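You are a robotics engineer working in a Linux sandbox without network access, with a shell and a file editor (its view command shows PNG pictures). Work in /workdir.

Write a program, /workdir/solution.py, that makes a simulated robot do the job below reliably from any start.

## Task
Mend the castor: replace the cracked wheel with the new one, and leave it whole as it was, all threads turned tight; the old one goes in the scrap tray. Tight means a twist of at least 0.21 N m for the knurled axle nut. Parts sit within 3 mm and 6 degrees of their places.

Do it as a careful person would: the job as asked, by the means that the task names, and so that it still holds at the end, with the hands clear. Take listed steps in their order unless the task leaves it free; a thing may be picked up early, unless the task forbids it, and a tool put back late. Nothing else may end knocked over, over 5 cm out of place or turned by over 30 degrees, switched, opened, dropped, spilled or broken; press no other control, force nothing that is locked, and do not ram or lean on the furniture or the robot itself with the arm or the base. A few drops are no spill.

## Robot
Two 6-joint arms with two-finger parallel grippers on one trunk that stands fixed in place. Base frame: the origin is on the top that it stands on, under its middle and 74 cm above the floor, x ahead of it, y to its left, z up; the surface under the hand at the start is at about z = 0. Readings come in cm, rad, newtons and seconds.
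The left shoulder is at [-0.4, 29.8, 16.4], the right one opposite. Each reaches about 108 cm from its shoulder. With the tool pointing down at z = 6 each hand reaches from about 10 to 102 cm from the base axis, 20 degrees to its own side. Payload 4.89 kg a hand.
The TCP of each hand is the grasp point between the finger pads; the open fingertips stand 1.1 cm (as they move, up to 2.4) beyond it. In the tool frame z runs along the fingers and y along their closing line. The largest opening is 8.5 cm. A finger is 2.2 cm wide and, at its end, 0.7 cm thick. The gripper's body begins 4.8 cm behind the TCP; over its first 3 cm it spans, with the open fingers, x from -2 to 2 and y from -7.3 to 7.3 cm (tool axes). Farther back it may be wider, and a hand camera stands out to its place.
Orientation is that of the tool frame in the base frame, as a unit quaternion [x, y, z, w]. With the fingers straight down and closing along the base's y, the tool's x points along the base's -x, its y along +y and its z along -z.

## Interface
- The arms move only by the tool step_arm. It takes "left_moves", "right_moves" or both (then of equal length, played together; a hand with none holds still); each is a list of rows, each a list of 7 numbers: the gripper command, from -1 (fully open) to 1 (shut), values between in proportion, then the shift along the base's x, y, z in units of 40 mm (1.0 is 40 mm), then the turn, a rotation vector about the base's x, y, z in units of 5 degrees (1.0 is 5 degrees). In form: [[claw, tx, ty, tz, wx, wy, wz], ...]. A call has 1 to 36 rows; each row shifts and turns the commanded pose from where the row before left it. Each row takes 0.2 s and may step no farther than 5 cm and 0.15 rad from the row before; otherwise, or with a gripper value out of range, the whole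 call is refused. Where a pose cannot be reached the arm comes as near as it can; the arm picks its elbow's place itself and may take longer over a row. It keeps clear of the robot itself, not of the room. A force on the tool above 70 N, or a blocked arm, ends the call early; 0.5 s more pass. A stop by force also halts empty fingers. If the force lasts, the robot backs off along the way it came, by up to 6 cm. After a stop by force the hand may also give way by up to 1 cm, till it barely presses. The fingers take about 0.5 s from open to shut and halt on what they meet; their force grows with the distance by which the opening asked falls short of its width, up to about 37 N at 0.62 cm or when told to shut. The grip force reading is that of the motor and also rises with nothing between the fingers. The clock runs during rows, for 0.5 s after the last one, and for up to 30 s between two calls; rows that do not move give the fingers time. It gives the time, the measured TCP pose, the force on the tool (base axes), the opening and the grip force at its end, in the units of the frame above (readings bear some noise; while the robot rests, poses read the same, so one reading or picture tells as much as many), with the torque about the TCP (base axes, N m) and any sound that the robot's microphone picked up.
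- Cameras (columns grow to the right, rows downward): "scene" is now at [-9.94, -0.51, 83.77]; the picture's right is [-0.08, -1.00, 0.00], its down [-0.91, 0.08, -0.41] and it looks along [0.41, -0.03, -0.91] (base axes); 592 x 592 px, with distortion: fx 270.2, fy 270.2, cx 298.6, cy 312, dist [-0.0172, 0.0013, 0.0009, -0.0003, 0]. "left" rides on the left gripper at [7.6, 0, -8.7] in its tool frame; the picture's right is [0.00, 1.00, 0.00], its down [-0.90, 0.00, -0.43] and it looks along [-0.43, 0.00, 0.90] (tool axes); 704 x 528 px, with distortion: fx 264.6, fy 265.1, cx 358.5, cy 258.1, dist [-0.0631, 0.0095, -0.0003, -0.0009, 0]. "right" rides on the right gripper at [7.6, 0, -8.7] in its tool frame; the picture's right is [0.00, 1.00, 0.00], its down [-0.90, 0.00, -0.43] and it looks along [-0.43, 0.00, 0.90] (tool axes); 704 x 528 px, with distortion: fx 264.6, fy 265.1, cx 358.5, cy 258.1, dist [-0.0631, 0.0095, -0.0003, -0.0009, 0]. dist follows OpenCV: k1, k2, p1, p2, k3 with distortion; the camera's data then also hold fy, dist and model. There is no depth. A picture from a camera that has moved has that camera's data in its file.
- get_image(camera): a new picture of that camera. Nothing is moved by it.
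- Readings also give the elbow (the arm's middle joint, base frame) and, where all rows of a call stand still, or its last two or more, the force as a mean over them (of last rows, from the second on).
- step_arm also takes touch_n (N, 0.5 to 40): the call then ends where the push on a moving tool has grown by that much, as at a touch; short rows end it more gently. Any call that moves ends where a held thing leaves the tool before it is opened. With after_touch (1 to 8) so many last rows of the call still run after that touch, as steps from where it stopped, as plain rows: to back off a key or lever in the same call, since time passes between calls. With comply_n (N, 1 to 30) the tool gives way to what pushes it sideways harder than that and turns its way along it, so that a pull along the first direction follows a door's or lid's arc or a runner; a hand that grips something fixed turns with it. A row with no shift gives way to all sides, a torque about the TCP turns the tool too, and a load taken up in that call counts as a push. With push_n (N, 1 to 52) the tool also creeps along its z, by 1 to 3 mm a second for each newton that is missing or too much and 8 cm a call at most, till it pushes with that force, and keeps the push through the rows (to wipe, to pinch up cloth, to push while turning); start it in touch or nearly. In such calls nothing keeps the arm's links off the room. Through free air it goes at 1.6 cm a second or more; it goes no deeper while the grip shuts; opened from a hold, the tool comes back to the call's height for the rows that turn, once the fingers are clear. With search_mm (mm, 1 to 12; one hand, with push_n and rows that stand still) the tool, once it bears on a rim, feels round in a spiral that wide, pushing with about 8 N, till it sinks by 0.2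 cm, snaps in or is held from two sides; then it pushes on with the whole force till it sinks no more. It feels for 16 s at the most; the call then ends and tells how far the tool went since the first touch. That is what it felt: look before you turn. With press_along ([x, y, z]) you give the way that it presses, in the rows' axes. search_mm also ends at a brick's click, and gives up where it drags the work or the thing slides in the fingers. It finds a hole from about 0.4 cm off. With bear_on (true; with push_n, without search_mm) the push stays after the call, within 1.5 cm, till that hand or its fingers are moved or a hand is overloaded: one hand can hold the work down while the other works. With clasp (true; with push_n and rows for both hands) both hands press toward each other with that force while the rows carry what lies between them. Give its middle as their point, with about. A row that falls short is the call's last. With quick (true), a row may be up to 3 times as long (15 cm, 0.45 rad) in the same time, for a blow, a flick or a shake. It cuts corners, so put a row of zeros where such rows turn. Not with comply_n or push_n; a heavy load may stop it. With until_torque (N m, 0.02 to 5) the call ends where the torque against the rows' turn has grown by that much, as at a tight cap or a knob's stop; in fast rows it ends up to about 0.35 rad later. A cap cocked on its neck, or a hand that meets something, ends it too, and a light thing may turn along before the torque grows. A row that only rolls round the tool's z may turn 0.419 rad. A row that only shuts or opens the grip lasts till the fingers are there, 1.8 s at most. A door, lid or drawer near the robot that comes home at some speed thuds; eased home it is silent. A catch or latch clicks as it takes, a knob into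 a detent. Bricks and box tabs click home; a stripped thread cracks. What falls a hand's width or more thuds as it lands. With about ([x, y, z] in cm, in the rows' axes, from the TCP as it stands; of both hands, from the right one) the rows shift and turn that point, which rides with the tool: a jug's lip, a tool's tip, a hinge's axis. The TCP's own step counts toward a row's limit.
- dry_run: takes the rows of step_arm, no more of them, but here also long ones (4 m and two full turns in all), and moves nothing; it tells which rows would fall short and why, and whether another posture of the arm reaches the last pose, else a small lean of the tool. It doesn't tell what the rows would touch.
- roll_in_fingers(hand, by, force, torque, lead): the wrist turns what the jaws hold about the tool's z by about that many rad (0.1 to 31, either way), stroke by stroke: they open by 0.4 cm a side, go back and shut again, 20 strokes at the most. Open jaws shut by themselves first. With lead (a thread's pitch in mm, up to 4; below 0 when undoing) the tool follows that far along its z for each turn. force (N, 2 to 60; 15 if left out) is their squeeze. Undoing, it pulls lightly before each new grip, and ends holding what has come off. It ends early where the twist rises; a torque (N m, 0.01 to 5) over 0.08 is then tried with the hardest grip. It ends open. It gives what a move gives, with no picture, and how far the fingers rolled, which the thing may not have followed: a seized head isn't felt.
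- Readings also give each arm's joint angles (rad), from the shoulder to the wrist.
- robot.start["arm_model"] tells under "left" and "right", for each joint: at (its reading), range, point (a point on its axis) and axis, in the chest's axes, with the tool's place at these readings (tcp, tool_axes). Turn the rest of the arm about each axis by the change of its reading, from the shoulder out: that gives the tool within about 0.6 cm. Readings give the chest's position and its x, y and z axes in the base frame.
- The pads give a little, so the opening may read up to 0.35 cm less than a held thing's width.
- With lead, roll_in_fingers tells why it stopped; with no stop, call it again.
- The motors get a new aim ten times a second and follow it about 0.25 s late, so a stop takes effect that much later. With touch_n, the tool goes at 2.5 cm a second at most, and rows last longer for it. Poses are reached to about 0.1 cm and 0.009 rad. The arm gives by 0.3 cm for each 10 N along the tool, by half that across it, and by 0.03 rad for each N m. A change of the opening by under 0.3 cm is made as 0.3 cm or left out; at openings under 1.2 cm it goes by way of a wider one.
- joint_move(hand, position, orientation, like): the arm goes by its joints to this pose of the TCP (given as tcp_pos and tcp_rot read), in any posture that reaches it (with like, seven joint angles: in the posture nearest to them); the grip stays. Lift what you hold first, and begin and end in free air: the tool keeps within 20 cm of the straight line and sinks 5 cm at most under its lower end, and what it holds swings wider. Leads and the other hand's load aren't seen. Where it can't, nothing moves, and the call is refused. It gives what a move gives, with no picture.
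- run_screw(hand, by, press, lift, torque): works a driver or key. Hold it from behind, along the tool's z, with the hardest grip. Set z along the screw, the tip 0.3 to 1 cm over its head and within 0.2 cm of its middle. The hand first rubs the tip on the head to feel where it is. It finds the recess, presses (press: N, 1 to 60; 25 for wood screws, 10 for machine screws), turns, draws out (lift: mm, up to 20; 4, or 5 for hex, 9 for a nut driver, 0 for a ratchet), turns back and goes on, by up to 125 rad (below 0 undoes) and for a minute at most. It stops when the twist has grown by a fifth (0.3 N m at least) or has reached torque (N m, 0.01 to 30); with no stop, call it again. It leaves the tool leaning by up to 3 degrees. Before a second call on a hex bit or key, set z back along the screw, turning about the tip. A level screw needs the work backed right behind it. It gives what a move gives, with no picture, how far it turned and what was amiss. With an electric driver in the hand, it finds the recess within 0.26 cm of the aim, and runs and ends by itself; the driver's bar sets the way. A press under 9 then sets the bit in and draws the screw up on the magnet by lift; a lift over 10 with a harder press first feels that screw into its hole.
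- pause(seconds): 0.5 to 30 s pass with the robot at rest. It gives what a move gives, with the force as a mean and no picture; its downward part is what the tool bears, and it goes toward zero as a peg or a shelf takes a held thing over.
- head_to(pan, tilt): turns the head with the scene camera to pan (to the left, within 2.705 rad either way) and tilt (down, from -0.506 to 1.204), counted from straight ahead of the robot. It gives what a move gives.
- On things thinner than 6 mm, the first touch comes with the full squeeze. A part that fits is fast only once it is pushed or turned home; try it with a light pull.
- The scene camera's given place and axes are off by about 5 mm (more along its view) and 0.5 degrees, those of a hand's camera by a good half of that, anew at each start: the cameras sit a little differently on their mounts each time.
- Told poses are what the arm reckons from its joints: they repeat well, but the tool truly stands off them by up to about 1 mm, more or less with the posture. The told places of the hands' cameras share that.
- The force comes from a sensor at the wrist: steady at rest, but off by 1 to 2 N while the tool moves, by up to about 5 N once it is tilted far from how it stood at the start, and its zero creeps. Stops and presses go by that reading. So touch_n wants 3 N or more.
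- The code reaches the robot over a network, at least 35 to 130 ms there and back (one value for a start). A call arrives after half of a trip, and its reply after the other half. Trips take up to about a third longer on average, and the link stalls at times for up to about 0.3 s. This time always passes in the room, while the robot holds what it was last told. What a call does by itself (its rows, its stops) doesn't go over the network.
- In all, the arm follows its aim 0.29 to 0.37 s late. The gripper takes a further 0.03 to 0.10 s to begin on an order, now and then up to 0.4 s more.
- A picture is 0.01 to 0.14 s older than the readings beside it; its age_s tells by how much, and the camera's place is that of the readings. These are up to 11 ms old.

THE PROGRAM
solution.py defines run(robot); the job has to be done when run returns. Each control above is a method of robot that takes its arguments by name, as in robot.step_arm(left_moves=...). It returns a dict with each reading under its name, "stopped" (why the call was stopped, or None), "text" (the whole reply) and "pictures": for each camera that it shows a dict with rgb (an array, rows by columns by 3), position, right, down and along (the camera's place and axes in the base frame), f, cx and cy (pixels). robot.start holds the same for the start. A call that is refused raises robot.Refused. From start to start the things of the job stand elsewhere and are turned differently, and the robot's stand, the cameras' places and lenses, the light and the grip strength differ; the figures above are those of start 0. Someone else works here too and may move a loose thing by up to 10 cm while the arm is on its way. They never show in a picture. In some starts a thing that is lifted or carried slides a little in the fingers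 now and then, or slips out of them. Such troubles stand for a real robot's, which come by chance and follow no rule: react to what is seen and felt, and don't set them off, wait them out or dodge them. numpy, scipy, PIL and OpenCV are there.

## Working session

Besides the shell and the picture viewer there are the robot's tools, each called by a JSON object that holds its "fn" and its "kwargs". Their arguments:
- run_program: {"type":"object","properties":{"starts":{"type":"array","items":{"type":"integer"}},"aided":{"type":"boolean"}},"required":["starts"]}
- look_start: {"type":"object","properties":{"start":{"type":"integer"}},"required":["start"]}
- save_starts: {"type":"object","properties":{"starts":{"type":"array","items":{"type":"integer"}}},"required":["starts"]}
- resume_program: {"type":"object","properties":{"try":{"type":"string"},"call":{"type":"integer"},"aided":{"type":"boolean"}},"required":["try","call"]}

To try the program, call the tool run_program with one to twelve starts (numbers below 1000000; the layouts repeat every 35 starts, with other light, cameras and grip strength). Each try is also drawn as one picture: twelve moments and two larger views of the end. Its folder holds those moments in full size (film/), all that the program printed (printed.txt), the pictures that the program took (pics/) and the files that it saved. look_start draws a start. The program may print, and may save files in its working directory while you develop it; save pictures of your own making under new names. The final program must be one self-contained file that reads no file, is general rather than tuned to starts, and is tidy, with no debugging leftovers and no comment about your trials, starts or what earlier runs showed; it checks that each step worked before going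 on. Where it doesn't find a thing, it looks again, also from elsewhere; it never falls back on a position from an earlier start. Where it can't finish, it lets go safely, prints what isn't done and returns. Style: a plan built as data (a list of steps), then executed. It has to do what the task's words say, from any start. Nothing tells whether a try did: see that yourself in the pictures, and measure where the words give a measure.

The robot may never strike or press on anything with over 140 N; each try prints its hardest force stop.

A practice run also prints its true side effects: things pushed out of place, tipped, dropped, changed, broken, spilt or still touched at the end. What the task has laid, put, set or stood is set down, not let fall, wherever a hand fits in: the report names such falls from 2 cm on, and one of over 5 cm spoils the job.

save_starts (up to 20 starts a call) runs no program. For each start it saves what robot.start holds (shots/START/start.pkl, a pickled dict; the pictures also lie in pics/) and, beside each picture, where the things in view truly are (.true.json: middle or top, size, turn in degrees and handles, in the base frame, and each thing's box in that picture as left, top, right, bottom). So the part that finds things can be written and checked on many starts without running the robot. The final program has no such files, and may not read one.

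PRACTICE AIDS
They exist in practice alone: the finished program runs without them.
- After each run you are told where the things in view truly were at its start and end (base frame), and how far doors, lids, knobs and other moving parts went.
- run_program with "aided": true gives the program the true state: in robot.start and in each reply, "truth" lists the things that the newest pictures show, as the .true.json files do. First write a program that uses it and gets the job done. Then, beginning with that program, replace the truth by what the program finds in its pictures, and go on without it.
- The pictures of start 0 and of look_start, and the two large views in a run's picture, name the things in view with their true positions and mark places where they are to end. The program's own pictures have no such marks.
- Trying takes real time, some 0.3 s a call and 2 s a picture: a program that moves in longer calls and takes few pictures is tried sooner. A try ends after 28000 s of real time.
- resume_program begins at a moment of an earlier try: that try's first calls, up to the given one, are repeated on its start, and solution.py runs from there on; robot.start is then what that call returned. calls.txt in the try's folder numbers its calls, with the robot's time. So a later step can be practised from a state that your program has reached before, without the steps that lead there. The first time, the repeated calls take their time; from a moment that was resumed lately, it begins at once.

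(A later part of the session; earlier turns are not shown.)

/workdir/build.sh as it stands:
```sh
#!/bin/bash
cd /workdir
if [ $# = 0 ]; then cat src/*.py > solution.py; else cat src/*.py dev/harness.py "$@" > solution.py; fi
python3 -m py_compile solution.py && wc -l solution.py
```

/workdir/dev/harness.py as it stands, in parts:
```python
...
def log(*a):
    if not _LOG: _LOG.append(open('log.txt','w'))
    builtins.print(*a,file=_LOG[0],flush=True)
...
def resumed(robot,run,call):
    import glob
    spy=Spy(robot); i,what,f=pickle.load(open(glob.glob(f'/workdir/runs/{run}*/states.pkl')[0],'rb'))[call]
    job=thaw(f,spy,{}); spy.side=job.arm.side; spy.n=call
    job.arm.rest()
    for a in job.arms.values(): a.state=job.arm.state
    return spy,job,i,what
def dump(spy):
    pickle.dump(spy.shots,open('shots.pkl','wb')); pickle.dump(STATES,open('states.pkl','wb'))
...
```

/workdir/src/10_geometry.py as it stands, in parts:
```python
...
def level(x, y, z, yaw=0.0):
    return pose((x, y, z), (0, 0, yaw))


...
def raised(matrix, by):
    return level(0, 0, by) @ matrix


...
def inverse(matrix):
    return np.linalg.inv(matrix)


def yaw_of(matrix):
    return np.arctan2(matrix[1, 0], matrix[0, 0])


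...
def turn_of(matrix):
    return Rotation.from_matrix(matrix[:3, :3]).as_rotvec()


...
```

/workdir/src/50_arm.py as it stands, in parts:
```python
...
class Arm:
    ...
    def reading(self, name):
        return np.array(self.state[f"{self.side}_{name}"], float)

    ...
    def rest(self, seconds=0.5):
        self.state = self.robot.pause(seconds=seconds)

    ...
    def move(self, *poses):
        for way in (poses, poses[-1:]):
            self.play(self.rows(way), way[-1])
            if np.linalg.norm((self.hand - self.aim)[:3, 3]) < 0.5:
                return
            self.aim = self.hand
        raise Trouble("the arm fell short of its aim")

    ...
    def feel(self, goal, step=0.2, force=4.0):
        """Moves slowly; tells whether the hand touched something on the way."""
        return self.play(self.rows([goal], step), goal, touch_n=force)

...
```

```bash
cd /workdir && sed -n 331,600p src/60_job.py; cat src/70_plan.py; cat dev/harness.py dev/util.py dev/d4.py summ.py
```

```text
        depth = (part.height - part.bite) / 2
        for lean, yaw in itertools.product(leans, yaws):
            inward = np.clip(0.5 * depth / max(abs(np.sin(lean)), 1e-6), 0.5, 1.1)
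            upward = (depth - inward * abs(np.sin(lean))) / np.cos(lean)
            yield (level(*pinch, yaw) @ leaning(lean)
                   @ level(np.sign(lean) * (inward - 1.1), 0, fingertip(part.width) - upward))

    def best_grip(self, part):
        """An upright grip if there is room for one, else a leaning one."""
        if part.is_round and tilt_of(part.where) < 0.08:
            yaws = self.yaws_at(part.where[:3, 3])
        else:
            x, y = part.where[:2, 2] if part.is_round else part.where[:2, 1] @ ((0, -1), (1, 0))
            yaws = [yaw for yaw in np.arctan2(y, x) + turns(2)
                    if abs(self.arm.polar(level(*part.where[:3, 3], yaw))[3]) < Arm.ROLL_LIMIT]
        for leans, wanted in (((0,), 2.5), ((0.2, -0.2, 0.4, -0.4, 0.6, 0.8), 0.4)):
            try:
                return self.best_pose(self.grips(part, yaws, leans), part.width + PLAY, part, wanted)
            except Trouble:
                continue
        raise Trouble(f"the hand can't get at the {part.name}")

    def look_again(self, part):
        """Measures a part on the table anew; gives how it has moved."""
        view = self.look()
        where = self.locate(part, view)
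        if where is None:
            part.place = "lost"
            raise Trouble(f"the {part.name} isn't where it was")
        moved, part.where = where @ inverse(part.where), where
        self.table.note(view, self.things())
        return moved

    def pick_up(self, part):
        self.arm.jaws(part.width + PLAY)
        hand = self.best_grip(part)
        self.travel(at_height(hand @ level(0, 0, 4), CRUISE))
        for back in (4, part.height - part.bite + 1.1):
            if part.place == "table":
                before, hand = hand, self.look_again(part) @ hand
                if distance(hand, before) > 1.0:
                    raise Trouble(f"the {part.name} has moved")
            self.arm.move(hand @ level(0, 0, back))
        self.arm.settle(hand @ level(0, 0, part.height - part.bite + 0.5))
        self.lower_round(part, hand)
        self.grip(part)
        if self.arm.feel(self.arm.aim @ level(0, 0, 3), step=0.5, force=12):
            raise Trouble(f"the {part.name} is caught")
        self.arm.go_to_height(CRUISE)
        self.check_hold()

    def take(self, part):
        """Gets a part into the hand from wherever it is."""
        if part.place == "lost":
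            self.find(part)
        if part.place == "axle":
            (self.unscrew if part.name == "nut" else self.take_off)(part)
        elif part.place != "hand":
            self.pick_up(part)

    def take_square(self, part):
        """Takes a part; one that lies askew in the hand is put down and taken afresh."""
        for _ in range(3):
            self.take(part)
            if self.holds_square():
                return
            self.put_on_table(part)
        raise Trouble(f"the {part.name} doesn't come to lie square in the hand")

    # ------------------------------------------------------------ putting a part somewhere

    def set_down(self, where, place):
        """Lowers the held part until it stands, lets go of it and sees that it lies there."""
        hand, part = self.hand_for(where), self.held
        self.arm.move(raised(hand, 5.5))
        touched = (self.arm.feel_to_height(hand[2, 3] + 0.8, step=0.5)
                   or self.arm.feel_to_height(hand[2, 3] - 1.0, step=0.15))
        if not touched or self.arm.hand[2, 3] - hand[2, 3] > 0.9:
            raise Trouble(f"the {part.name} didn't come to stand where it should")
        self.let_go("lost", where)
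        self.arm.go_to_height(CRUISE)
        self.check_lies(part, place)

    def check_lies(self, part, place):
        where, share = self.refine(part, self.look(), part.where)
        if share < 0.5:
            raise Trouble(f"the {part.name} isn't seen where it was put")
        part.place, part.where = place, where

    def free_places(self, part):
        """Poses for a part on bare table with room round them, the handiest first."""
        grips = self.table.cells[::2, ::2].reshape(-1, 3)
        reach = np.hypot(*(grips[:, :2] - self.arm.base).T)
        grips = grips[(reach > 29) & (reach < 68)]
        turned = level(0, 0, 0, yaw_of(self.castor)) @ level(-part.grip_x, 0, 0)
        footprint = np.vstack([np.zeros(3), carry(turned, part.shape.points[::8])])
        clear, from_high = self.table.room(self.things(), grips[:, None] + footprint)
        cost = np.hypot(*(grips[:, :2] - self.castor[:2, 3]).T)
        cost += 6 * np.maximum(5.5 - clear.min(axis=1), 0) + 6 * np.maximum(14 - from_high[:, 0], 0)
        usable = (clear.min(axis=1) > 3) & (from_high[:, 0] > 11)
        return [level(*grip) @ turned for grip in grips[usable][cost[usable].argsort()]]

    def is_bare(self, view, part, where):
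        around = np.mgrid[-2:2.1:1, -2:2.1:1, 0:1].reshape(3, -1).T
        points = (carry(where, part.shape.points[::8] * (1, 1, 0))[:, None] + around).reshape(-1, 3)
        points = points[view.sees(points, self.things())]
        return (view.likeness("table", points) < 0.3).sum() <= 0.01 * len(points)

    def put_on_table(self, part):
        refused = []
        for where in self.free_places(part):
            if len(refused) > 12:
                break
            if any(distance(where, other) < 6 for other in refused):
                continue
            hand = self.hand_for(where)
            if self.gap([raised(hand, 1.0)], part.width + PLAY) > 0.5 and self.arm.reaches(self.route(hand)):
                self.travel(at_height(hand, CRUISE))
                self.check_hold()
                if self.is_bare(self.look(), part, where):
                    return self.set_down(where, "table")
            refused.append(where)
        raise Trouble(f"there is no free place for the {part.name}")

    def lay_aside(self, part):
        if part.place == "lost":
            self.find(part)
        if part.place != "table":
            self.take(part)
            self.put_on_table(part)

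    def scrap(self, part):
        self.take_square(part)
        spots = [(self.tray.where @ level(x, y, 0.4) @ part.grip)[:3, 3]
                 for x, y in itertools.product((0, -1.3, 1.3), repeat=2)]
        hand = self.best_pose([level(*spot, yaw) for spot in spots for yaw in self.yaws_at(spot)[:21:3]],
                              part.width + PLAY, wanted=1.5)
        self.travel(at_height(hand, CRUISE))
        self.check_hold()
        where = self.locate(self.tray, self.look())
        if where is None:
            self.hunt(self.tray)
            raise Trouble("the scrap tray wasn't where it had been")
        moved, self.tray.where = (where - self.tray.where)[:2, 3], where
        if np.hypot(*moved) > 1.5:
            raise Trouble("the scrap tray has moved")
        self.set_down(level(*(hand[:2, 3] + moved), 0.4, yaw_of(hand)), "tray")

    def thread_on(self, part, depth, yaw):
        """Brings the held part over the axle and lowers it until its foot is at this height."""
        goal = level(*self.castor[:2, 3], depth, yaw)
        self.travel(at_height(self.hand_for(goal), CRUISE))
        self.check_hold()
        if not self.holds_square():
            raise Trouble(f"the {part.name} has slid in the fingers")
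        hand = self.hand_for(goal)
        self.arm.settle(raised(hand, AXLE_TIP + 0.6 - depth))
        touched = self.arm.feel_to_height(hand[2, 3] - 0.6, force=6)
        if not touched or self.arm.hand[2, 3] - hand[2, 3] > 0.35:
            raise Trouble(f"the {part.name} didn't go down the axle")

    def fit(self, part):
        self.take_square(part)
        self.thread_on(part, part.seat, yaw_of(self.castor))
        self.let_go("lost", self.seat(part))
        self.arm.go_to_height(CRUISE)
        self.check_lies(part, "axle")

    # ------------------------------------------------------------ the thread

    def turn_nut(self, nut, angle, **options):
        """One stroke, in which the hand gives way to the nut's travel; tells whether the twist ended it."""
        travel = angle / (2 * np.pi) * PITCH
        self.arm.move(raised(self.arm.aim, travel / 2))
        seated = self.arm.roll(angle, **options)
        if not seated:
            self.arm.move(raised(self.arm.aim, travel / 2))
            nut.where = raised(nut.where, travel)
        return seated

    def nut_is_loose(self):
        """A light pull, which a nut on its thread doesn't follow."""
        before = self.arm.aim
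        if not self.arm.feel(raised(before, 0.7), step=0.1, force=5):
            return True
        self.arm.move(before)
        return False

    def regrip(self, nut, roll):
        self.let_go("axle", nut.where)
        self.arm.roll(roll - self.arm.polar(self.arm.aim)[3])
        self.grip(nut)

    def unscrew(self, nut):
        self.reach_round(nut, yaw_of(self.arm.rolled(self.castor, -STROKE / 2)))
        self.grip(nut)
        for _ in range(12):
            self.turn_nut(nut, STROKE)
            if self.nut_is_loose():
                return self.draw_off()
            self.regrip(nut, -STROKE / 2)
        raise Trouble("the nut doesn't come off")

    def screw_on(self, nut):
        """Starts the nut on its thread and runs it half way down."""
        self.take_square(nut)
        self.thread_on(nut, AXLE_TIP - 0.2, yaw_of(self.arm.rolled(self.castor, STROKE / 2)))
        nut.where = at_height(self.castor, AXLE_TIP - 0.2)
        self.arm.move(raised(self.arm.aim, -0.1))
        self.turn_nut(nut, -STROKE, until_torque=0.15)
        if self.nut_is_loose():
            raise Trouble("the nut didn't take the thread")
        for _ in range(3):
            self.regrip(nut, STROKE / 2)
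            self.turn_nut(nut, -STROKE, until_torque=0.15)
        self.let_go("axle", nut.where)

    def tighten(self, nut):
        if nut.place == "lost":
            self.find(nut)
        self.reach_round(nut, yaw_of(self.arm.rolled(self.castor, STROKE / 2)))
        self.grip(nut)
        for _ in range(9):
            seated = self.turn_nut(nut, -STROKE, per_row=0.1, until_torque=0.12)
            self.regrip(nut, 1.0 if seated else STROKE / 2)
            if seated:
                break
        twists = [self.arm.reading("torque")[2]]
        while len(twists) < 30 and twists[-1] < TIGHT:
            self.arm.roll(-0.03)
            twists.append(self.arm.reading("torque")[2])
        self.let_go("axle", self.seat(nut))
        self.arm.go_to_height(CRUISE)
        where, share = align(nut.shape, [self.look()], lambda v: raised(self.seat(nut), v[0]), [0.5],
                             blockers=self.things(but=nut))
        if share < AGREEMENT or abs(where[2, 3] - nut.seat) > 0.25:
            nut.place = "lost"
            raise Trouble("the nut isn't down on the washer")
        if max(twists) < 0.75 * TIGHT:
            raise Trouble("the nut doesn't get tight")

    # ------------------------------------------------------------ ends, good or bad

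    def recover(self):
        """After trouble: sees whether the part is still in the hand, and lifts the hand clear."""
        self.arm.rest()
        self.arm.aim = start = self.arm.hand
        if self.held and not self.jaws_fit(self.held):
            self.held.place, self.held.where, self.held = "lost", start @ self.in_hand, None
        if start[2, 3] < CRUISE - 1 and self.arm.feel_to_height(CRUISE, step=0.5, force=12) and self.held:
            self.arm.move(start)
            self.let_go("lost", start @ self.in_hand)
            self.arm.go_to_height(CRUISE)

    def withdraw(self):
        if self.held:
            self.put_on_table(self.held)
        self.arm.go_to_height(HIGH)


# ---------------------------------------------------------------- the plan

@dataclass
class Step:
    words: str
    action: Callable
    part: str = None


ABOVE_THE_WHEEL = ["washer", "fork plate", "thread guard", "outer wheel", "brake block"]

PLAN = [
    Step("find the castor", Job.find_castor),
    Step("park the other arm", Job.park_other_arm),
    Step("find the new wheel and the scrap tray", Job.survey),
    Step("measure the castor", Job.measure_castor),
    *[Step(f"take off the {name}", Job.lay_aside, name) for name in ["nut", *ABOVE_THE_WHEEL]],
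    Step("put the cracked wheel in the scrap tray", Job.scrap, "cracked wheel"),
    *[Step(f"fit the {name}", Job.fit, name) for name in ["new wheel", *ABOVE_THE_WHEEL[::-1]]],
    Step("screw on the nut", Job.screw_on, "nut"),
    Step("tighten the nut", Job.tighten, "nut"),
    Step("lift the hand clear", Job.withdraw),
]

TRIES = 8


def carry_out(job, step):
    """Tries a step until it works; tells whether it did."""
    for attempt in range(TRIES):
        try:
            if attempt and job.arm:
                job.recover()
            step.action(job, *([job.parts[step.part]] if step.part else []))
            return True
        except (Trouble, job.robot.Refused) as trouble:
            print(f"Trouble in the step '{step.words}': {trouble}")
    return False


def run(robot):
    job = Job(robot)
    for index, step in enumerate(PLAN):
        if not carry_out(job, step):
            if job.arm:
                carry_out(job, Step("let go safely", lambda job: (job.recover(), job.withdraw())))
            print("Not done:", "; ".join(step.words for step in PLAN[index:]))
            return
    print("The castor is mended.")


# ================================================================ dev harness
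import pickle, time, traceback, os, builtins
np.set_printoptions(precision=3, suppress=True, linewidth=220)
_LOG=[]
def log(*a):
    if not _LOG: _LOG.append(open('log.txt','w'))
    builtins.print(*a,file=_LOG[0],flush=True)
def print(*a):
    log('>>>',*a); builtins.print(' '.join(map(str,a))[:130])
class Spy:
    """Logs each call."""
    def __init__(s, robot): s.r=robot; s.start=robot.start; s.n=0; s.Refused=robot.Refused; s.side='right'; s.shots=[]; s.tag=''; s.last=robot.start; s.truth={}
    def __getattr__(s, name):
        if name.startswith('__'): raise AttributeError(name)
        f=getattr(s.r,name)
        def call(**kw):
            s.n+=1
            L=f(**kw)
            for k in kw:
                if k.endswith('_moves'): s.side=k[:-6]
            h=s.side
            for t in L.get('truth') or []: s.truth[t['name']]=t
            if name=='get_image':
                c=kw['camera']; pic=dict(L['pictures'][c]); hh=c if c!='scene' else h
                pic['rgb']=np.asarray(pic['rgb'])[:,:,:3].astype(np.uint8)
                s.shots.append(dict(tag=f'{s.n} {s.tag}',cam=c,pic=pic,p=s.last[hh+'_tcp_pos'],q=s.last[hh+'_tcp_rot'],opening=s.last[hh+'_opening'],truth=L.get('truth')))
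                log(f'  #{s.n} image {c} (shot {len(s.shots)-1})')
            elif name=='dry_run':
                if 'every row is in reach' not in L['text']: log(f'  #{s.n} dry',L['text'][:200].replace('\n',' '))
            else:
                s.last=L
                T=pose(L[h+'_tcp_pos'],Rotation.from_quat(L[h+'_tcp_rot']).as_rotvec())@Arm.FLIP
                extra=[l[:150] for l in L['text'].split('\n') if l and not l.startswith(('stops so','stopped','t:','left','right','chest','head','truth'))]
                opts={k:v for k,v in kw.items() if not k.endswith('_moves')}
                if name!='pause': log(f"  #{s.n} t{L['t']:.0f} {h[0]}{len(kw.get(h+'_moves',[]))}",opts or '',L[h+'_tcp_pos'],f'y{yaw_of(T):.3f} t{tilt_of(T):.3f} F',L[h+'_ft_force'],'Tz',L[h+'_torque'][2],'o',L[h+'_opening'],(L['stopped'] or '').split('): ')[-1][:40],extra or '')
            return L
        return call
_align=align
def align(shape,views,placing,spread,*a,**k):
    first=placing(np.zeros(len(spread))); w,q=_align(shape,views,placing,spread,*a,**k); d=inverse(first)@w
    log('     align',w[:3,3],f'yaw {yaw_of(w):.3f} tilt {tilt_of(w):.3f} agree {q:.2f} change',d[:3,3],turn_of(d))
    return w,q
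_search=search
def search(*a,**k):
    f=_search(*a,**k); log('     search',[(round(m,2),np.round(w[:2,3],1).tolist()) for m,w in f]); return f
_colour_fit=colour_fit
def colour_fit(*a,**k):
    f=_colour_fit(*a,**k); log(f'     colours {f:.2f}'); return f
def freeze(o,seen):
    if isinstance(o,Spy): return ('robot',)
    if type(o).__name__ in ('Job','Arm','Table','Part','Shape'):
        if id(o) in seen: return ('ref',id(o))
        seen[id(o)]=1
        return ('obj',id(o),type(o).__name__,{k:freeze(v,seen) for k,v in o.__dict__.items() if k not in('first_views','state')})
    if isinstance(o,dict): return ('dict',{k:freeze(v,seen) for k,v in o.items()})
    if isinstance(o,list): return ('list',[freeze(v,seen) for v in o])
    if isinstance(o,tuple): return ('tuple',[freeze(v,seen) for v in o])
    return ('raw',o.copy() if isinstance(o,np.ndarray) else o)
def thaw(f,spy,seen):
    k=f[0]
    if k=='robot': return spy
    if k=='ref': return seen[f[1]]
    if k=='obj':
        o=object.__new__(globals()[f[2]]); seen[f[1]]=o
        for a,v in f[3].items(): o.__dict__[a]=thaw(v,spy,seen)
        if f[2]=='Arm': o.state=spy.start
        if f[2]=='Job':
            for n,p in make_parts().items():
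                p.place,p.where=o.parts[n].place,o.parts[n].where
                o.parts[n].__dict__.update(p.__dict__)
        return o
    if k=='dict': return {a:thaw(v,spy,seen) for a,v in f[1].items()}
    if k=='list': return [thaw(v,spy,seen) for v in f[1]]
    if k=='tuple': return tuple(thaw(v,spy,seen) for v in f[1])
    return f[1]
def tr(spy,*names):
    for n,t in spy.truth.items():
        if any(k in n for k in names): log('     TRUTH',n,t.get('centre') or t.get('top'),'yaw',t.get('yaw'),'tilt',t.get('tilt'),t.get('foot_top_z'))
STATES={}; CUR=[0]
def mark(job,what):
    spy=job.robot; log('STATE',what,'after call',spy.n); STATES[spy.n]=(CUR[0],what,freeze(job,{}))
def wrap_method(name,before=None,after=None):
    f=getattr(Job,name)
    def g(job,*a,**k):
        if before: before(job,*a)
        try: return f(job,*a,**k)
        finally:
            if after: after(job,*a)
    setattr(Job,name,g)
def _held(job,*a):
    if job.held: off=job.held.grip@job.in_hand; log('     in hand',off[:3,3],turn_of(off)); tr(job.robot,job.held.name)
def _found(job,part,*a):
    tr(job.robot,part.name); t=[t for n,t in job.robot.truth.items() if part.name in n]
    print('inspect',part.name,part.place,np.round(carry(part.where,(0,0,part.height/2)),1),f'{np.degrees(tilt_of(part.where)):.0f}','true',t and (t[0]['centre'],t[0]['tilt']))
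wrap_method('check_hold',after=_held); wrap_method('check_lies',after=lambda j,p,*a:tr(j.robot,p.name))
wrap_method('recover',before=lambda j:mark(j,'recover')); wrap_method('inspect',before=lambda j,*a:mark(j,'inspect'),after=_found)
_carry_out=carry_out
def carry_out(job,step):
    if step in PLAN: CUR[0]=PLAN.index(step)
    job.robot.tag=step.words; mark(job,f'STEP {CUR[0]} {step.words}')
    return _carry_out(job,step)
def resumed(robot,run,call):
    import glob
    spy=Spy(robot); i,what,f=pickle.load(open(glob.glob(f'/workdir/runs/{run}*/states.pkl')[0],'rb'))[call]
    job=thaw(f,spy,{}); spy.side=job.arm.side; spy.n=call
    job.arm.rest()
    for a in job.arms.values(): a.state=job.arm.state
    return spy,job,i,what
def dump(spy):
    pickle.dump(spy.shots,open('shots.pkl','wb')); pickle.dump(STATES,open('states.pkl','wb'))
_run=run
def run(robot):
    spy=Spy(robot)
    try: _run(spy)
    except Exception: log(traceback.format_exc()); builtins.print(traceback.format_exc()[-500:])
    finally: dump(spy)
import pickle,glob,sys,json,time
import numpy as np, cv2
from scipy.spatial.transform import Rotation
def load_src(upto='90'):
    g=sys.modules[__name__].__dict__
    exec(compile(''.join(open(f).read() for f in sorted(glob.glob('/workdir/src/*.py')) if f.split('/')[-1][:2]<upto),'src','exec'),g); return g
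load_src()
np.set_printoptions(precision=3,suppress=True,linewidth=220)
def shots(run): return pickle.load(open(glob.glob(f'/workdir/runs/{run}*/shots.pkl')[0],'rb'))
def hand_of(s): return pose(s["p"],Rotation.from_quat(s["q"]).as_rotvec())@Arm.FLIP
def mkview(s,arm=None,colour=None,mount=None,corr=None):
    if s.get('cam')=='scene': return View(s['pic'],told_pose(s['pic']),np.zeros(6))
    T=hand_of(s)
    if arm is not None: mount,corr,colour=arm.mount,arm.mount_correction,arm.table_colour
    v=View(s['pic'],told_pose(s['pic']) if mount is None else T@mount,np.zeros(6) if corr is None else corr,colour,[(gripper_shape(s['opening']),T)]); v.tool=T
    return v
def job_of(run,call=None):
    g=sys.modules[__name__].__dict__; src=open('/workdir/dev/harness.py').read()
    exec(src[src.index('def thaw'):src.index('def tr(')],g)
    st=pickle.load(open(glob.glob(f'/workdir/runs/{run}*/states.pkl')[0],'rb'))
    class S: start={}
    return thaw(st[max(st) if call is None else call][-1],S,{})
def rectify(v,where,xs,ys,z,res=40,grid=True):
    X,Y=np.meshgrid(np.arange(xs[0],xs[1],1/res),np.arange(ys[1],ys[0],-1/res))
    px=v.project(carry(where,np.stack([X,Y,X*0+z],-1))).astype(np.float32)
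    im=np.clip(cv2.remap(v.rgb,px,None,cv2.INTER_CUBIC),0,255).astype(np.uint8)
    if grid:
        for x in range(int(np.ceil(xs[0])),int(xs[1])+1):
            c=int((x-xs[0])*res); im[::4,min(c,im.shape[1]-1)]=(255,0,255); cv2.putText(im,str(x),(c+2,12),0,0.45,(255,255,0),1)
        for y in range(int(np.ceil(ys[0])),int(ys[1])+1):
            r=int((ys[1]-y)*res); im[min(r,im.shape[0]-1),::4]=(255,0,255); cv2.putText(im,str(y),(2,r-2),0,0.45,(255,255,0),1)
    return im
def overlay(v,shape,where,size=400,tag='',blockers=(),pad=12):
    _,px,_=outline(v,shape,where,blockers); al=v.project(carry(where,shape.points)); al=al[v.inside(al)]
    if not len(al): al=np.array([[0,0],[700,500.]])
    c=(al.min(0)+al.max(0))/2; h=(al.max(0)-al.min(0)).max()/2+pad; k=size/(2*h)
    M=np.array([[k,0,-k*(c[0]-h)],[0,k,-k*(c[1]-h)]]); im=np.clip(cv2.warpAffine(v.rgb,M,(size,size),flags=cv2.INTER_CUBIC),0,255).astype(np.uint8)
    for p in (px-c+h)*k: cv2.circle(im,(int(p[0]*16),int(p[1]*16)),14,(255,0,255),-1,cv2.LINE_AA,4)
    cv2.putText(im,tag,(3,14),0,0.5,(255,255,0),1); return im
def tile(ims,out='/tmp/a.png',W=2000):
    w=max(i.shape[1] for i in ims);h=max(i.shape[0] for i in ims); cols=min(len(ims),max(1,W//w)); M=np.zeros((-(-len(ims)//cols)*h,cols*w,3),np.uint8)
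    for k,i in enumerate(ims): M[(k//cols)*h:(k//cols)*h+i.shape[0],(k%cols)*w:(k%cols)*w+i.shape[1]]=i
    cv2.imwrite(out,M[:,:,::-1])
from util import *
job=job_of('016_start3'); S=shots('016_start3')
print([(i,s['tag']) for i,s in enumerate(S) if 'brake' in s['tag'] or 'new' in s['tag']])
p=job.parts['brake block']; ims=[]
idx=[i for i,s in enumerate(S) if 'fit the new' in s['tag']][-1]
v=mkview(S[idx],arm=job.arm); ims.append(rectify(v,job.castor,(-3,10),(-4,4),7.2,res=60))
for i in [i for i,s in enumerate(S) if 'fit the brake' in s['tag']][1:5]:
    v=mkview(S[i],arm=job.arm); w=p.where if S[i]['opening']>5 else v.tool@job.in_hand if job.held else v.tool@inverse(p.grip)
    w,q=align(p.shape,[v],about(w,p.pinch),(0.3,0.3,0.1,0.02,0.02,0.03),18); ims.append(overlay(v,p.shape,w,size=600,tag=f'{i} {q:.2f}'))
tile(ims,W=2400)
import json,pickle,glob,os
for s in sorted(int(x) for x in os.listdir('shots')):
    d=pickle.load(open(f'shots/{s}/start.pkl','rb'))
    T={}
    for c in ['scene','left','right']:
        for t in json.load(open(f'shots/{s}/pics/000_{c}.true.json'))['things']:
            T[t['name']]=t
    g=lambda n:(T[n].get('centre',T[n].get('top')),T[n]['yaw']) if n in T else None
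    print(s,'nut',g('knurled axle nut'),'new',g('new wheel'),'tray',g('scrap tray'),'leaf',g('leaflet'),'L',d['left_tcp_pos'],'R',d['right_tcp_pos'],[n for n in T if n not in ('knurled axle nut','new wheel','scrap tray','leaflet','outer wheel','thread guard','fork plate','cracked wheel','brake block','thick washer')])
```

```bash
cd /workdir && ls runs runs/016_start3 && grep -n "STEP" runs/016_start3/log.txt && awk '/STEP 9 /,/STEP 10/' runs/016_start3/log.txt | cut -c1-200
```

```text
runs:
003_start26
004_start0
005_start0
006_start0
007_start0
008_start0
009_start16
010_start0
011_start0
012_start0
013_start0
014_start0
015_start0
015_start16
015_start7
016_start0
016_start1
016_start16
016_start26
016_start3
016_start7

runs/016_start3:
calls.txt
film
film.png
log.txt
pics
printed.txt
shots.pkl
solution.py
states.pkl
1:STATE STEP 0 find the castor after call 0
6:STATE STEP 1 park the other arm after call 5
8:STATE STEP 2 find the new wheel and the scrap tray after call 6
30:STATE STEP 3 measure the castor after call 10
40:STATE STEP 4 take off the nut after call 22
128:STATE STEP 5 take off the washer after call 106
157:STATE STEP 6 take off the fork plate after call 131
201:STATE STEP 7 take off the thread guard after call 155
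229:STATE STEP 8 take off the outer wheel after call 179
273:STATE STEP 9 take off the brake block after call 203
301:STATE STEP 10 put the cracked wheel in the scrap tray after call 227
348:STATE STEP 11 fit the new wheel after call 251
409:STATE STEP 12 fit the brake block after call 281
551:STATE STEP 12 let go safely after call 369
STATE STEP 9 take off the brake block after call 203
  #204 t303 r2  [51.01, -38.02, 18.04] y0.790 t0.000 F [1.3, -0.5, -1.8] Tz 0.0 o 5.5  
  #205 t305 r10  [25.78, -18.08, 18.01] y0.789 t0.002 F [2.0, 0.1, -1.4] Tz 0.01 o 5.5  
  #206 t307 r2  [25.85, -18.05, 12.77] y0.790 t0.002 F [1.0, -0.5, -1.3] Tz 0.02 o 5.5  
  #207 t308 r1  [25.73, -18.06, 12.43] y0.790 t0.000 F [1.3, -0.6, -1.3] Tz 0.02 o 5.5  
  #208 t308 r1  [25.74, -18.13, 12.18] y0.780 t0.000 F [0.9, -0.2, -0.8] Tz 0.02 o 5.5  
  #209 t312 r16 {'touch_n': 4.0} [25.74, -18.08, 7.71] y0.781 t0.000 F [1.3, 0.4, -1.1] Tz 0.02 o 5.5  
  #210 t314 r2  [25.75, -18.08, 7.71] y0.781 t0.000 F [1.0, 0.0, -0.3] Tz 0.02 o 4.19  
  #211 t318 r16 {'touch_n': 15} [25.76, -18.09, 15.23] y0.781 t0.002 F [1.4, -0.3, -1.7] Tz -0.01 o 4.19  
  #212 t319 r1  [25.75, -18.11, 18.04] y0.781 t0.002 F [1.0, -0.1, -1.3] Tz 0.0 o 4.19  
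  #214 image right (shot 29)
     align [ 28.44  -15.395  15.064] yaw 0.794 tilt 0.011 agree 0.66 change [ 0.259  0.002 -0.176] [ 0.001 -0.011  0.006]
     in hand [ 0.258  0.033 -0.281] [ 0.001 -0.011  0.013]
     TRUTH brake block [29.1, -14.8, 16.3] yaw -45.0 tilt 0 [15.3, 17.4]
  #216 t322 r4  [14.89, -14.16, 18.09] y0.771 t0.006 F [0.8, 0.3, -0.9] Tz 0.0 o 4.19  
  #218 image right (shot 30)
     align [ 17.668 -11.396  15.034] yaw 0.782 tilt 0.025 agree 0.66 change [ 0.096  0.004 -0.08 ] [ 0.004 -0.01  -0.002]
     in hand [ 0.355  0.038 -0.36 ] [ 0.005 -0.021  0.011]
     TRUTH brake block [18.3, -10.8, 16.4] yaw -45.0 tilt 1 [15.3, 17.4]
  #220 image right (shot 31)
  #221 t326 r3  [14.84, -14.3, 8.65] y0.771 t0.006 F [1.4, 0.0, -1.1] Tz 0.02 o 4.19  
  #222 t329 r10 {'touch_n': 4.0} [14.82, -14.25, 3.93] y0.771 t0.006 F [1.4, 0.3, -1.5] Tz 0.02 o 4.19  
  #223 t331 r13 {'touch_n': 4.0} [14.86, -14.23, 2.77] y0.771 t0.004 F [1.2, -1.0, -1.2] Tz 0.02 o 4.19 the force on the tool changed by as much 
  #224 t333 r2  [14.86, -14.23, 2.77] y0.771 t0.004 F [1.1, -1.0, -1.8] Tz 0.02 o 5.5  
  #225 t334 r4  [14.76, -14.3, 18.02] y0.771 t0.006 F [0.9, -0.2, -1.1] Tz 0.0 o 5.5  
  #227 image right (shot 32)
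     align [ 17.417 -11.676   0.   ] yaw 0.781 tilt 0.000 agree 0.62 change [-0.197 -0.076  0.   ] [ 0.     0.    -0.007]
     TRUTH brake block [18.2, -10.9, 1.0] yaw -45.0 tilt 0 [0.0, 2.0]
STATE STEP 10 put the cracked wheel in the scrap tray after call 227
```

```bash
cd /workdir && awk '/STEP 12 /,0' runs/016_start3/log.txt | cut -c1-200 | head -70; cat shots/3/pics/000_scene.true.json | head -c 2500
```

```text
STATE STEP 12 fit the brake block after call 281
  #282 t419 r2  [28.27, -15.51, 17.98] y0.792 t0.004 F [1.0, 0.0, -1.9] Tz -0.01 o 5.5  
  #284 t421 r5  [14.95, -14.22, 17.98] y0.782 t0.006 F [1.5, -0.4, -1.2] Tz 0.0 o 5.5  
  #286 image right (shot 42)
     search [(0.98, [17.4, -11.7]), (0.74, [17.0, -15.9]), (0.74, [12.8, -12.5]), (0.48, [16.6, 0.5])]
     align [ 17.395 -11.66    0.   ] yaw 0.783 tilt 0.000 agree 0.65 change [-0.004  0.027  0.   ] [ 0.     0.    -0.002]
     colours 1.00
     align [ 16.761 -16.086   0.   ] yaw -1.272 tilt 0.000 agree 0.14 change [ 0.141 -0.283  0.   ] [0.    0.    0.037]
     colours 0.75
     align [ 12.691 -12.541   0.   ] yaw 2.690 tilt 0.000 agree 0.14 change [0.089 0.064 0.   ] [ 0.     0.    -0.059]
     colours 0.67
     align [16.605  0.371  0.   ] yaw -1.672 tilt 0.000 agree 0.04 change [0.128 0.045 0.   ] [0.    0.    0.029]
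     colours 0.84
     align [ 17.395 -11.66    0.   ] yaw 0.783 tilt 0.000 agree 0.65 change [-0.005  0.027  0.   ] [0.    0.    0.002]
     colours 1.00
  #287 t424 r3  [14.87, -14.19, 6.75] y0.784 t0.003 F [1.8, -0.7, -0.6] Tz 0.03 o 5.5  
  #289 image right (shot 43)
     search [(0.94, [17.4, -11.7]), (0.74, [13.2, -12.1]), (0.74, [17.0, -16.3]), (0.45, [11.1, 0.9])]
     align [ 17.416 -11.646   0.   ] yaw 0.779 tilt 0.000 agree 0.59 change [ 0.025 -0.005  0.   ] [ 0.     0.    -0.006]
     colours 1.00
     align [ 13.247 -12.073   0.   ] yaw 2.870 tilt 0.000 agree 0.09 change [-0.049 -0.02   0.   ] [ 0.    0.   -0.01]
     colours 0.75
     align [ 16.699 -16.299   0.   ] yaw -1.236 tilt 0.000 agree 0.12 change [-0.053 -0.272  0.   ] [0.    0.    0.073]
     colours 0.75
     align [11.078  1.495  0.   ] yaw -2.159 tilt 0.000 agree 0.06 change [-0.472 -0.292  0.   ] [ 0.     0.    -0.065]
     colours 0.00
     align [ 17.416 -11.646   0.   ] yaw 0.779 tilt 0.000 agree 0.60 change [ 0.024 -0.005  0.   ] [ 0.     0.    -0.004]
     colours 1.00
  #290 t427 r1  [14.93, -14.18, 5.36] y0.775 t0.004 F [0.9, -0.6, -0.5] Tz 0.03 o 5.5  
  #291 t428 r1  [14.93, -14.17, 5.37] y0.775 t0.004 F [0.9, -0.5, -0.6] Tz 0.02 o 5.5  
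  #292 t429 r1  [14.97, -14.15, 5.09] y0.781 t0.004 F [1.2, 0.0, -0.6] Tz 0.03 o 5.5  
  #293 t430 r1  [14.82, -14.15, 4.76] y0.781 t0.003 F [1.1, 0.1, -1.2] Tz 0.03 o 5.5  
  #294 t432 r7 {'touch_n': 4.0} [14.84, -14.12, 2.72] y0.781 t0.003 F [1.6, -0.8, -0.7] Tz 0.03 o 5.5  
  #295 t434 r2  [14.83, -14.12, 2.72] y0.781 t0.004 F [1.5, -0.6, -0.6] Tz 0.02 o 4.19  
  #296 t436 r7 {'touch_n': 12} [14.83, -14.14, 5.76] y0.781 t0.004 F [1.0, -0.8, -1.4] Tz 0.0 o 4.19  
  #297 t437 r4  [14.85, -14.15, 18.03] y0.781 t0.003 F [1.1, -0.5, -1.9] Tz 0.0 o 4.19  
  #299 image right (shot 44)
     align [ 17.445 -11.586  15.126] yaw 0.771 tilt 0.008 agree 0.55 change [ 0.058  0.063 -0.171] [ 0.001  0.007 -0.009]
     align [ 17.398 -11.68   14.548] yaw 0.788 tilt 0.170 agree 0.35 change [ 0.222  0.031 -0.202] [-0.009  0.018  0.008]
     align [ 17.573 -11.553  15.646] yaw 0.776 tilt 0.128 agree 0.42 change [-0.009 -0.004 -0.197] [ 0.004  0.021 -0.003]
     align [ 17.101 -11.944  14.081] yaw 0.793 tilt 0.353 agree 0.32 change [0.228 0.052 0.001] [0.014 0.002 0.013]
     align [ 17.481 -11.687  16.471] yaw 0.775 tilt 0.322 agree 0.31 change [-0.239 -0.036 -0.041] [-0.001  0.027 -0.005]
     align [ 16.51  -12.588  13.871] yaw 0.777 tilt 0.577 agree 0.27 change [-0.176  0.01   0.309] [ 0.006 -0.024 -0.001]
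     align [ 17.856 -11.481  17.832] yaw 0.760 tilt 0.606 agree 0.43 change [ 0.44  -0.156  0.072] [ 0.002 -0.007 -0.017]
     align [ 15.714 -13.374  12.993] yaw 0.775 tilt 0.898 agree 0.51 change [-0.047  0.012 -0.072] [ 0.009 -0.003 -0.002]
     align [ 17.451 -11.937  18.75 ] yaw 0.768 tilt 0.892 agree 0.40 change [ 0.245 -0.198 -0.006] [ 0.     0.007 -0.008]
     in hand [ 0.076 -0.011 -0.218] [-0.002  0.011 -0.011]
     TRUTH brake block [18.2, -10.9, 16.3] yaw -46.0 tilt 0 [15.3, 17.3]
  #300 t440 r4  [25.75, -18.21, 18.01] y0.797 t0.003 F [2.6, -0.4, -1.2] Tz 0.02 o 4.19  
  #302 image right (shot 45)
     align [ 28.399 -15.453  14.977] yaw 0.794 tilt 0.008 agree 0.66 change [ 0.206 -0.013 -0.136] [ 0.004 -0.016  0.006]
     in hand [ 0.28  -0.026 -0.357] [ 0.002 -0.005 -0.005]
     TRUTH brake block [29.0, -14.9, 16.3] yaw -45.0 tilt 0 [15.3, 17.3]
  #303 t443 r1  [25.61, -18.27, 15.96] y0.790 t0.004 F [2.4, -0.7, -2.2] Tz 0.01 o 4.19  
  #304 t444 r1  [25.54, -18.26, 15.64] y0.790 t0.006 F [1.7, -1.1, -1.5] Tz 0.02 o 4.19  
  #305 t444 r1  [25.54, -18.27, 15.29] y0.799 t0.003 F [1.2, 0.2, -1.5] Tz 0.03 o 4.19  
  #306 t448 r36 {'touch_n': 6} [25.64, -18.18, 12.59] y0.799 t0.007 F [2.6, 0.6, -1.6] Tz 0.01 o 4.19 the force on the tool changed by as much 
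>>> Trouble in the step 'fit the brake block': the brake block didn't go down the axle
STATE recover after call 306
  #308 t452 r11 {'touch_n': 12} [25.55, -18.28, 17.99] y0.799 t0.002 F [1.1, -0.7, -2.7] Tz 0.0 o 4.19  
  #309 t453 r1  [25.45, -18.36, 17.99] y0.790 t0.008 F [1.2, -0.8, -1.8] Tz 0.0 o 4.19  
  #311 image right (shot 46)
     align [ 28.168 -15.627  14.852] yaw 0.787 tilt 0.006 agree 0.67 change [ 0.053  0.006 -0.051] [ 0.    -0.004  0.002]
     in hand [ 0.333 -0.02  -0.407] [ 0.002 -0.01  -0.003]
     TRUTH brake block [28.8, -15.1, 16.2] yaw -45.0 tilt 1 [15.1, 17.3]
  #312 t455 r1  [25.42, -18.46, 15.93] y0.790 t0.010 F [0.9, 0.1, -1.5] Tz 0.02 o 4.19  
  #313 t456 r1  [25.43, -18.23, 15.62] y0.790 t0.007 F [1.5, -0.5, -2.0] Tz 0.03 o 4.19  
  #314 t457 r1  [25.54, -18.36, 15.33] y0.790 t0.004 F [1.9, -1.1, -1.5] Tz 0.02 o 4.19  
  #315 t460 r36 {'touch_n': 6} [25.58, -18.29, 13.64] y0.790 t0.004 F [2.6, 0.3, -0.5] Tz 0.02 o 4.19 the force on the tool changed by as much 
>>> Trouble in the step 'fit the brake block': the brake block didn't go down the axle
{"time_s": 0.0, "things": [{"name": "new wheel", "centre": [44.2, -13.0, 1.4], "size": [10.0, 10.0, 2.8], "yaw": -147.0, "tilt": 0, "foot_top_z": [0.0, 2.8], "box": [309, 243, 337, 267]}, {"name": "brake block", "centre": [29.1, -14.7, 6.0], "size": [4.2, 11.5, 2.0], "yaw": -45.0, "tilt": 0, "foot_top_z": [4.9, 7.0]}, {"name": "outer wheel", "centre": [28.3, -15.6, 7.7], "size": [10.0, 10.0, 2.8], "yaw": -45.0, "tilt": 0, "foot_top_z": [6.2, 9.1], "box": [322, 271, 354, 301]}, {"name": "thread guard", "centre": [28.3, -15.6, 8.8], "size": [4.8, 4.6, 1.0], "yaw": -45.0, "tilt": 0, "foot_top_z": [8.3, 9.3], "box": [331, 284, 346, 292]}, {"name": "fork plate", "centre": [31.0, -12.8, 10.2], "size": [3.6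, 11.3, 1.6], "yaw": -45.0, "tilt": 0, "foot_top_z": [9.4, 11.0], "box": [311, 261, 347, 291]}, {"name": "thick washer", "centre": [28.3, -15.6, 10.4], "size": [2.7, 2.6, 0.5], "yaw": -45.0, "tilt": 0, "foot_top_z": [10.1, 10.6]}, {"name": "knurled axle nut", "centre": [28.3, -15.6, 11.4], "size": [3.0, 2.9, 1.6], "yaw": -45.0, "tilt": 0, "foot_top_z": [10.6, 12.2], "box": [334, 275, 345, 286]}, {"name": "cracked wheel", "centre": [28.3, -15.6, 4.3], "size": [10.0, 10.0, 2.8], "yaw": -45.0, "tilt": 0, "foot_top_z": [2.9, 5.7], "box": [321, 287, 351, 306]}, {"name": "scrap tray", "top": [8.1, 13.1, 0.4], "size": [15.2, 15.2], "yaw": -45.0}, {"name": "leaflet", "centre": [50.5, 8.3, 13.3], "size": [42.0, 19.3, 26.5], "yaw": -44.0, "tilt": 0, "foot_top_z": [0.0, 26.5], "box": [181, 141, 320, 300]}]}
```

```bash
cd /workdir && sed -n 300,316p runs/016_start3/calls.txt | cut -c1-260; awk '/STEP 11 /,/STEP 12/' runs/016_start3/log.txt | grep -v "align\|colours\|search" | cut -c1-160; cat dev/x1.py dev/d3.py
```

```text
300 440.5 s step_arm
301 441.6 s pause
302 441.6 s get_image
303 442.6 s step_arm
304 443.6 s step_arm
305 444.5 s step_arm
306 448.2 s step_arm
307 449.3 s pause
308 452.2 s step_arm
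309 453.1 s step_arm
310 454.2 s pause
311 454.2 s get_image
312 455.2 s step_arm
313 456.1 s step_arm
314 457.1 s step_arm
315 460.1 s step_arm
316 461.1 s pause
STATE STEP 11 fit the new wheel after call 251
  #252 t372 r2  [8.38, 13.3, 18.0] y0.090 t0.003 F [1.1, -1.0, -1.9] Tz -0.01 o 5.12  
  #254 t378 r19  [43.92, -12.98, 17.97] y2.170 t0.006 F [1.4, 0.1, -1.1] Tz 0.01 o 5.12  
  #256 image right (shot 37)
  #257 t381 r3  [44.17, -13.01, 8.34] y2.170 t0.004 F [1.5, -0.3, -0.5] Tz 0.02 o 5.12  
  #259 image right (shot 38)
  #260 t383 r1  [44.21, -13.01, 6.15] y2.170 t0.004 F [1.7, -1.0, -0.8] Tz 0.03 o 5.12  
  #261 t384 r1  [44.21, -13.01, 6.15] y2.170 t0.003 F [1.7, -1.1, -1.0] Tz 0.01 o 5.12  
  #262 t385 r1  [44.12, -13.09, 5.87] y2.177 t0.004 F [1.5, 0.6, -1.4] Tz 0.02 o 5.12  
  #263 t386 r1  [44.13, -13.01, 5.57] y2.174 t0.002 F [0.9, -0.8, -0.7] Tz 0.02 o 5.12  
  #264 t388 r4 {'touch_n': 4.0} [44.17, -12.99, 4.4] y2.174 t0.002 F [1.4, 0.2, -0.3] Tz 0.02 o 5.12  
  #265 t390 r2  [44.17, -12.99, 4.39] y2.174 t0.002 F [1.3, 0.1, 0.0] Tz 0.02 o 3.81  
  #266 t392 r7 {'touch_n': 12} [44.19, -13.03, 7.42] y2.174 t0.002 F [1.3, -0.7, -1.6] Tz 0.0 o 3.81  
  #267 t393 r3  [44.19, -13.0, 18.06] y2.174 t0.004 F [1.4, -0.9, -2.0] Tz 0.0 o 3.81  
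  #269 image right (shot 39)
     in hand [-0.004 -0.004 -0.049] [-0.001 -0.001 -0.   ]
     TRUTH new wheel [44.2, -13.0, 15.1] yaw -147.0 tilt 0 [13.7, 16.5]
  #270 t399 r16  [28.26, -15.57, 17.99] y0.784 t0.003 F [1.5, -0.3, -1.8] Tz 0.0 o 3.81  
  #272 image right (shot 40)
     in hand [-0.001 -0.002 -0.019] [-0.002  0.004 -0.   ]
     TRUTH new wheel [28.3, -15.6, 15.0] yaw 134.0 tilt 0 [13.6, 16.4]
  #273 t401 r1  [28.27, -15.58, 17.27] y0.786 t0.002 F [0.8, -0.1, -1.5] Tz 0.02 o 3.81  
  #274 t402 r1  [28.26, -15.58, 16.93] y0.786 t0.002 F [0.7, -1.1, -2.1] Tz 0.02 o 3.81  
  #275 t403 r1  [28.25, -15.49, 16.68] y0.786 t0.002 F [1.6, -1.2, -1.7] Tz 0.01 o 3.81  
  #276 t411 r36 {'touch_n': 6} [28.26, -15.5, 9.46] y0.792 t0.004 F [1.3, -0.5, -2.2] Tz 0.02 o 3.81  
  #277 t414 r14 {'touch_n': 6} [28.26, -15.51, 7.23] y0.792 t0.004 F [1.9, -0.4, -0.8] Tz 0.04 o 3.81 the force on the tool changed by as much 
  #278 t416 r2  [28.26, -15.51, 7.22] y0.792 t0.004 F [1.5, -0.1, -1.0] Tz 0.03 o 5.12  
  #279 t417 r3  [28.26, -15.52, 18.0] y0.792 t0.007 F [0.8, -0.1, -1.7] Tz -0.02 o 5.12  
  #281 image right (shot 41)
     TRUTH new wheel [28.3, -15.5, 4.3] yaw 134.0 tilt 0 [2.9, 5.7]
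STATE STEP 12 fit the brake block after call 281
class Camera: pass
def run(robot):
    spy,job=resumed(robot,'010',5)
    a=job.arm; a.mount=None; a.table_colour=a.camera.table_colour; a.mount_correction=np.zeros(6)
    nut=job.parts['nut']
    try:
        a.look(); 
        a.mount=pose((-7.63,0,8.635),(1.975,1.9745,0.447)); a.mount_correction=a.camera.mount; job.castor=level(-0.02,-0.1,0)@job.castor
        job.screw_on(nut); a.look(); tr(spy,'nut')
        z=a.aim[2,3]
        for k in range(12):
            a.go_to_height(z-0.1)
            hit=a.roll(-STROKE,per_row=0.4 if k<6 else 0.1,until_torque=0.12)
            a.look(); tr(spy,'nut')
            if hit: print(a.state['text']); break
            z-=STROKE/2/np.pi*PITCH
            a.go_to_height(z); job.let_go('axle',nut.where); a.roll(STROKE); job.grip(nut)
        for k in range(10):
            a.roll(-0.03); a.look(); tr(spy,'nut')
    except Exception: print(traceback.format_exc())
    finally:
        pickle.dump(spy.shots,open('shots.pkl','wb'))
from util import *
job=job_of('015_start16',17); S=shots('015_start16')
class R:
    def dry_run(s,**k): return dict(text='every row is in reach')
a=job.arm; a.robot=R(); a.state={'right_opening':3.8,'right_tcp_pos':S[-1]['p'],'right_tcp_rot':S[-1]['q']}
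part=job.parts['cracked wheel']; t=time.time()
spots = [(job.tray.where @ level(x, y, 0.4) @ part.grip)[:3, 3] for x, y in itertools.product((0, -1.3, 1.3), repeat=2)]
for yaw in job.yaws_at(spots[0])[:21:3]: print(round(yaw,2),job.gap([level(*spots[0],yaw)],5.1))
h=job.best_pose([level(*spot, yaw) for spot in spots for yaw in job.yaws_at(spot)[:21:3]],part.width + PLAY, wanted=1.5); print(h,time.time()-t,len(hand_points(5.1)))
for n in ('new wheel','fork plate','brake block','washer','nut'):
    t=time.time(); p=job.parts[n]; h=job.best_grip(p); print(n,(inverse(p.where)@h)[:3,3],p.grip[:3,3],yaw_of(h),time.time()-t)
t=time.time(); print(job.free_places(part)[0][:3,3],time.time()-t,job.hand_for(job.castor))
for n,i in (('nut',14),('washer',18),('fork plate',24),('brake block',36)):
    t=time.time(); p=job.parts[n]; v=mkview(S[i],arm=a); th=job.things(but=p)
    w=find_fallen(p,[v],resting_spots(p.where,14,th),th); print(n,S[i]['tag'],p.where[:3,3],None if w is None else (w[:3,3],tilt_of(w)),time.time()-t)
```

```bash
cd /workdir && cat > dev/x2.py <<'EOF'
def run(robot):
    spy,job,i,what=resumed(robot,'016_start3',281)
    a=job.arm
    def rep(tag):
        e=inverse(a.aim)@a.hand
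        log('   ERR',tag,e[:3,3],turn_of(e),a.reading('joint angles'))
    try:
        a.aim=a.hand
        base=level(*(job.castor@level(-3.55,0,0))[:2,3],24,yaw_of(job.castor))
        a.move(base); rep('base')
        for k in range(8):
            a.move(raised(a.aim,-0.3)); rep('down')
        for k in range(3):
            a.rest(); rep('rest')
        for k in range(8):
            a.move(a.aim@level(0.03,0,0)); rep('x+')
        for k in range(8):
            a.move(a.aim@level(-0.03,0,0)); rep('x-')
        for k in range(6):
            a.move(a.aim@level(0,0.03,0)); rep('y+')
        for k in range(6):
            a.move(a.aim@level(0,-0.03,0)); rep('y-')
        for k in range(6):
            a.feel(raised(a.aim,-0.5)); rep('feel')
        for k in range(6):
            a.move(a.aim@level(0,0,0,0.003)); rep('yaw+')
        for k in range(6):
            a.move(a.aim@level(0,0,0,-0.003)); rep('yaw-')
    except Exception: log(traceback.format_exc())
    finally: dump(spy)
EOF
./build.sh dev/x2.py
```

```text
1554 solution.py
```

{"fn": "resume_program", "kwargs": {"try": "016_start3", "call": 281, "aided": true}}

```text
start 3: the program ran to its end; ended at 475 s after 59 calls; force stops 0; side effects: none; picture: runs/017_start3/film.png
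truly, at the start (base frame, cm): new wheel middle [44.2, -13.0, 1.4], turned -147.0 degrees; brake block middle [29.1, -14.7, 6.0], turned -45.0 degrees; outer wheel middle [28.3, -15.6, 7.7], turned -45.0 degrees; thread guard middle [28.3, -15.6, 8.8], turned -45.0 degrees; fork plate middle [31.0, -12.8, 10.2], turned -45.0 degrees; thick washer middle [28.3, -15.6, 10.4], turned -45.0 degrees; knurled axle nut middle [28.3, -15.6, 11.4], turned -45.0 degrees; cracked wheel middle [28.3, -15.6, 4.3], turned -45.0 degrees; scrap tray top [8.1, 13.1, 0.4], turned -45.0 degrees; leaflet middle [50.5, 8.3, 13.3], turned -44.0 degrees
truly, at the end (base frame, cm): new wheel middle [28.3, -15.5, 4.3], turned 134.0 degrees; brake block middle [18.2, -10.9, 1.0], turned -45.0 degrees; outer wheel middle [51.1, -38.1, 1.4], turned -45.0 degrees; thread guard middle [51.0, -24.1, 0.5], turned -36.0 degrees; fork plate middle [22.8, 3.7, 0.8], turned -45.0 degrees; thick washer middle [35.1, -36.0, 0.3], turned 45.0 degrees; knurled axle nut middle [41.1, -30.1, 0.8], turned 45.0 degrees; cracked wheel middle [8.4, 13.3, 1.8], turned -85.0 degrees; scrap tray top [8.1, 13.1, 0.4], turned -45.0 degrees; leaflet middle [50.5, 8.3, 13.3], turned -44.0 degrees; scrap tray middle [8.1, 13.1, 2.0], turned -45.0 degrees
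```

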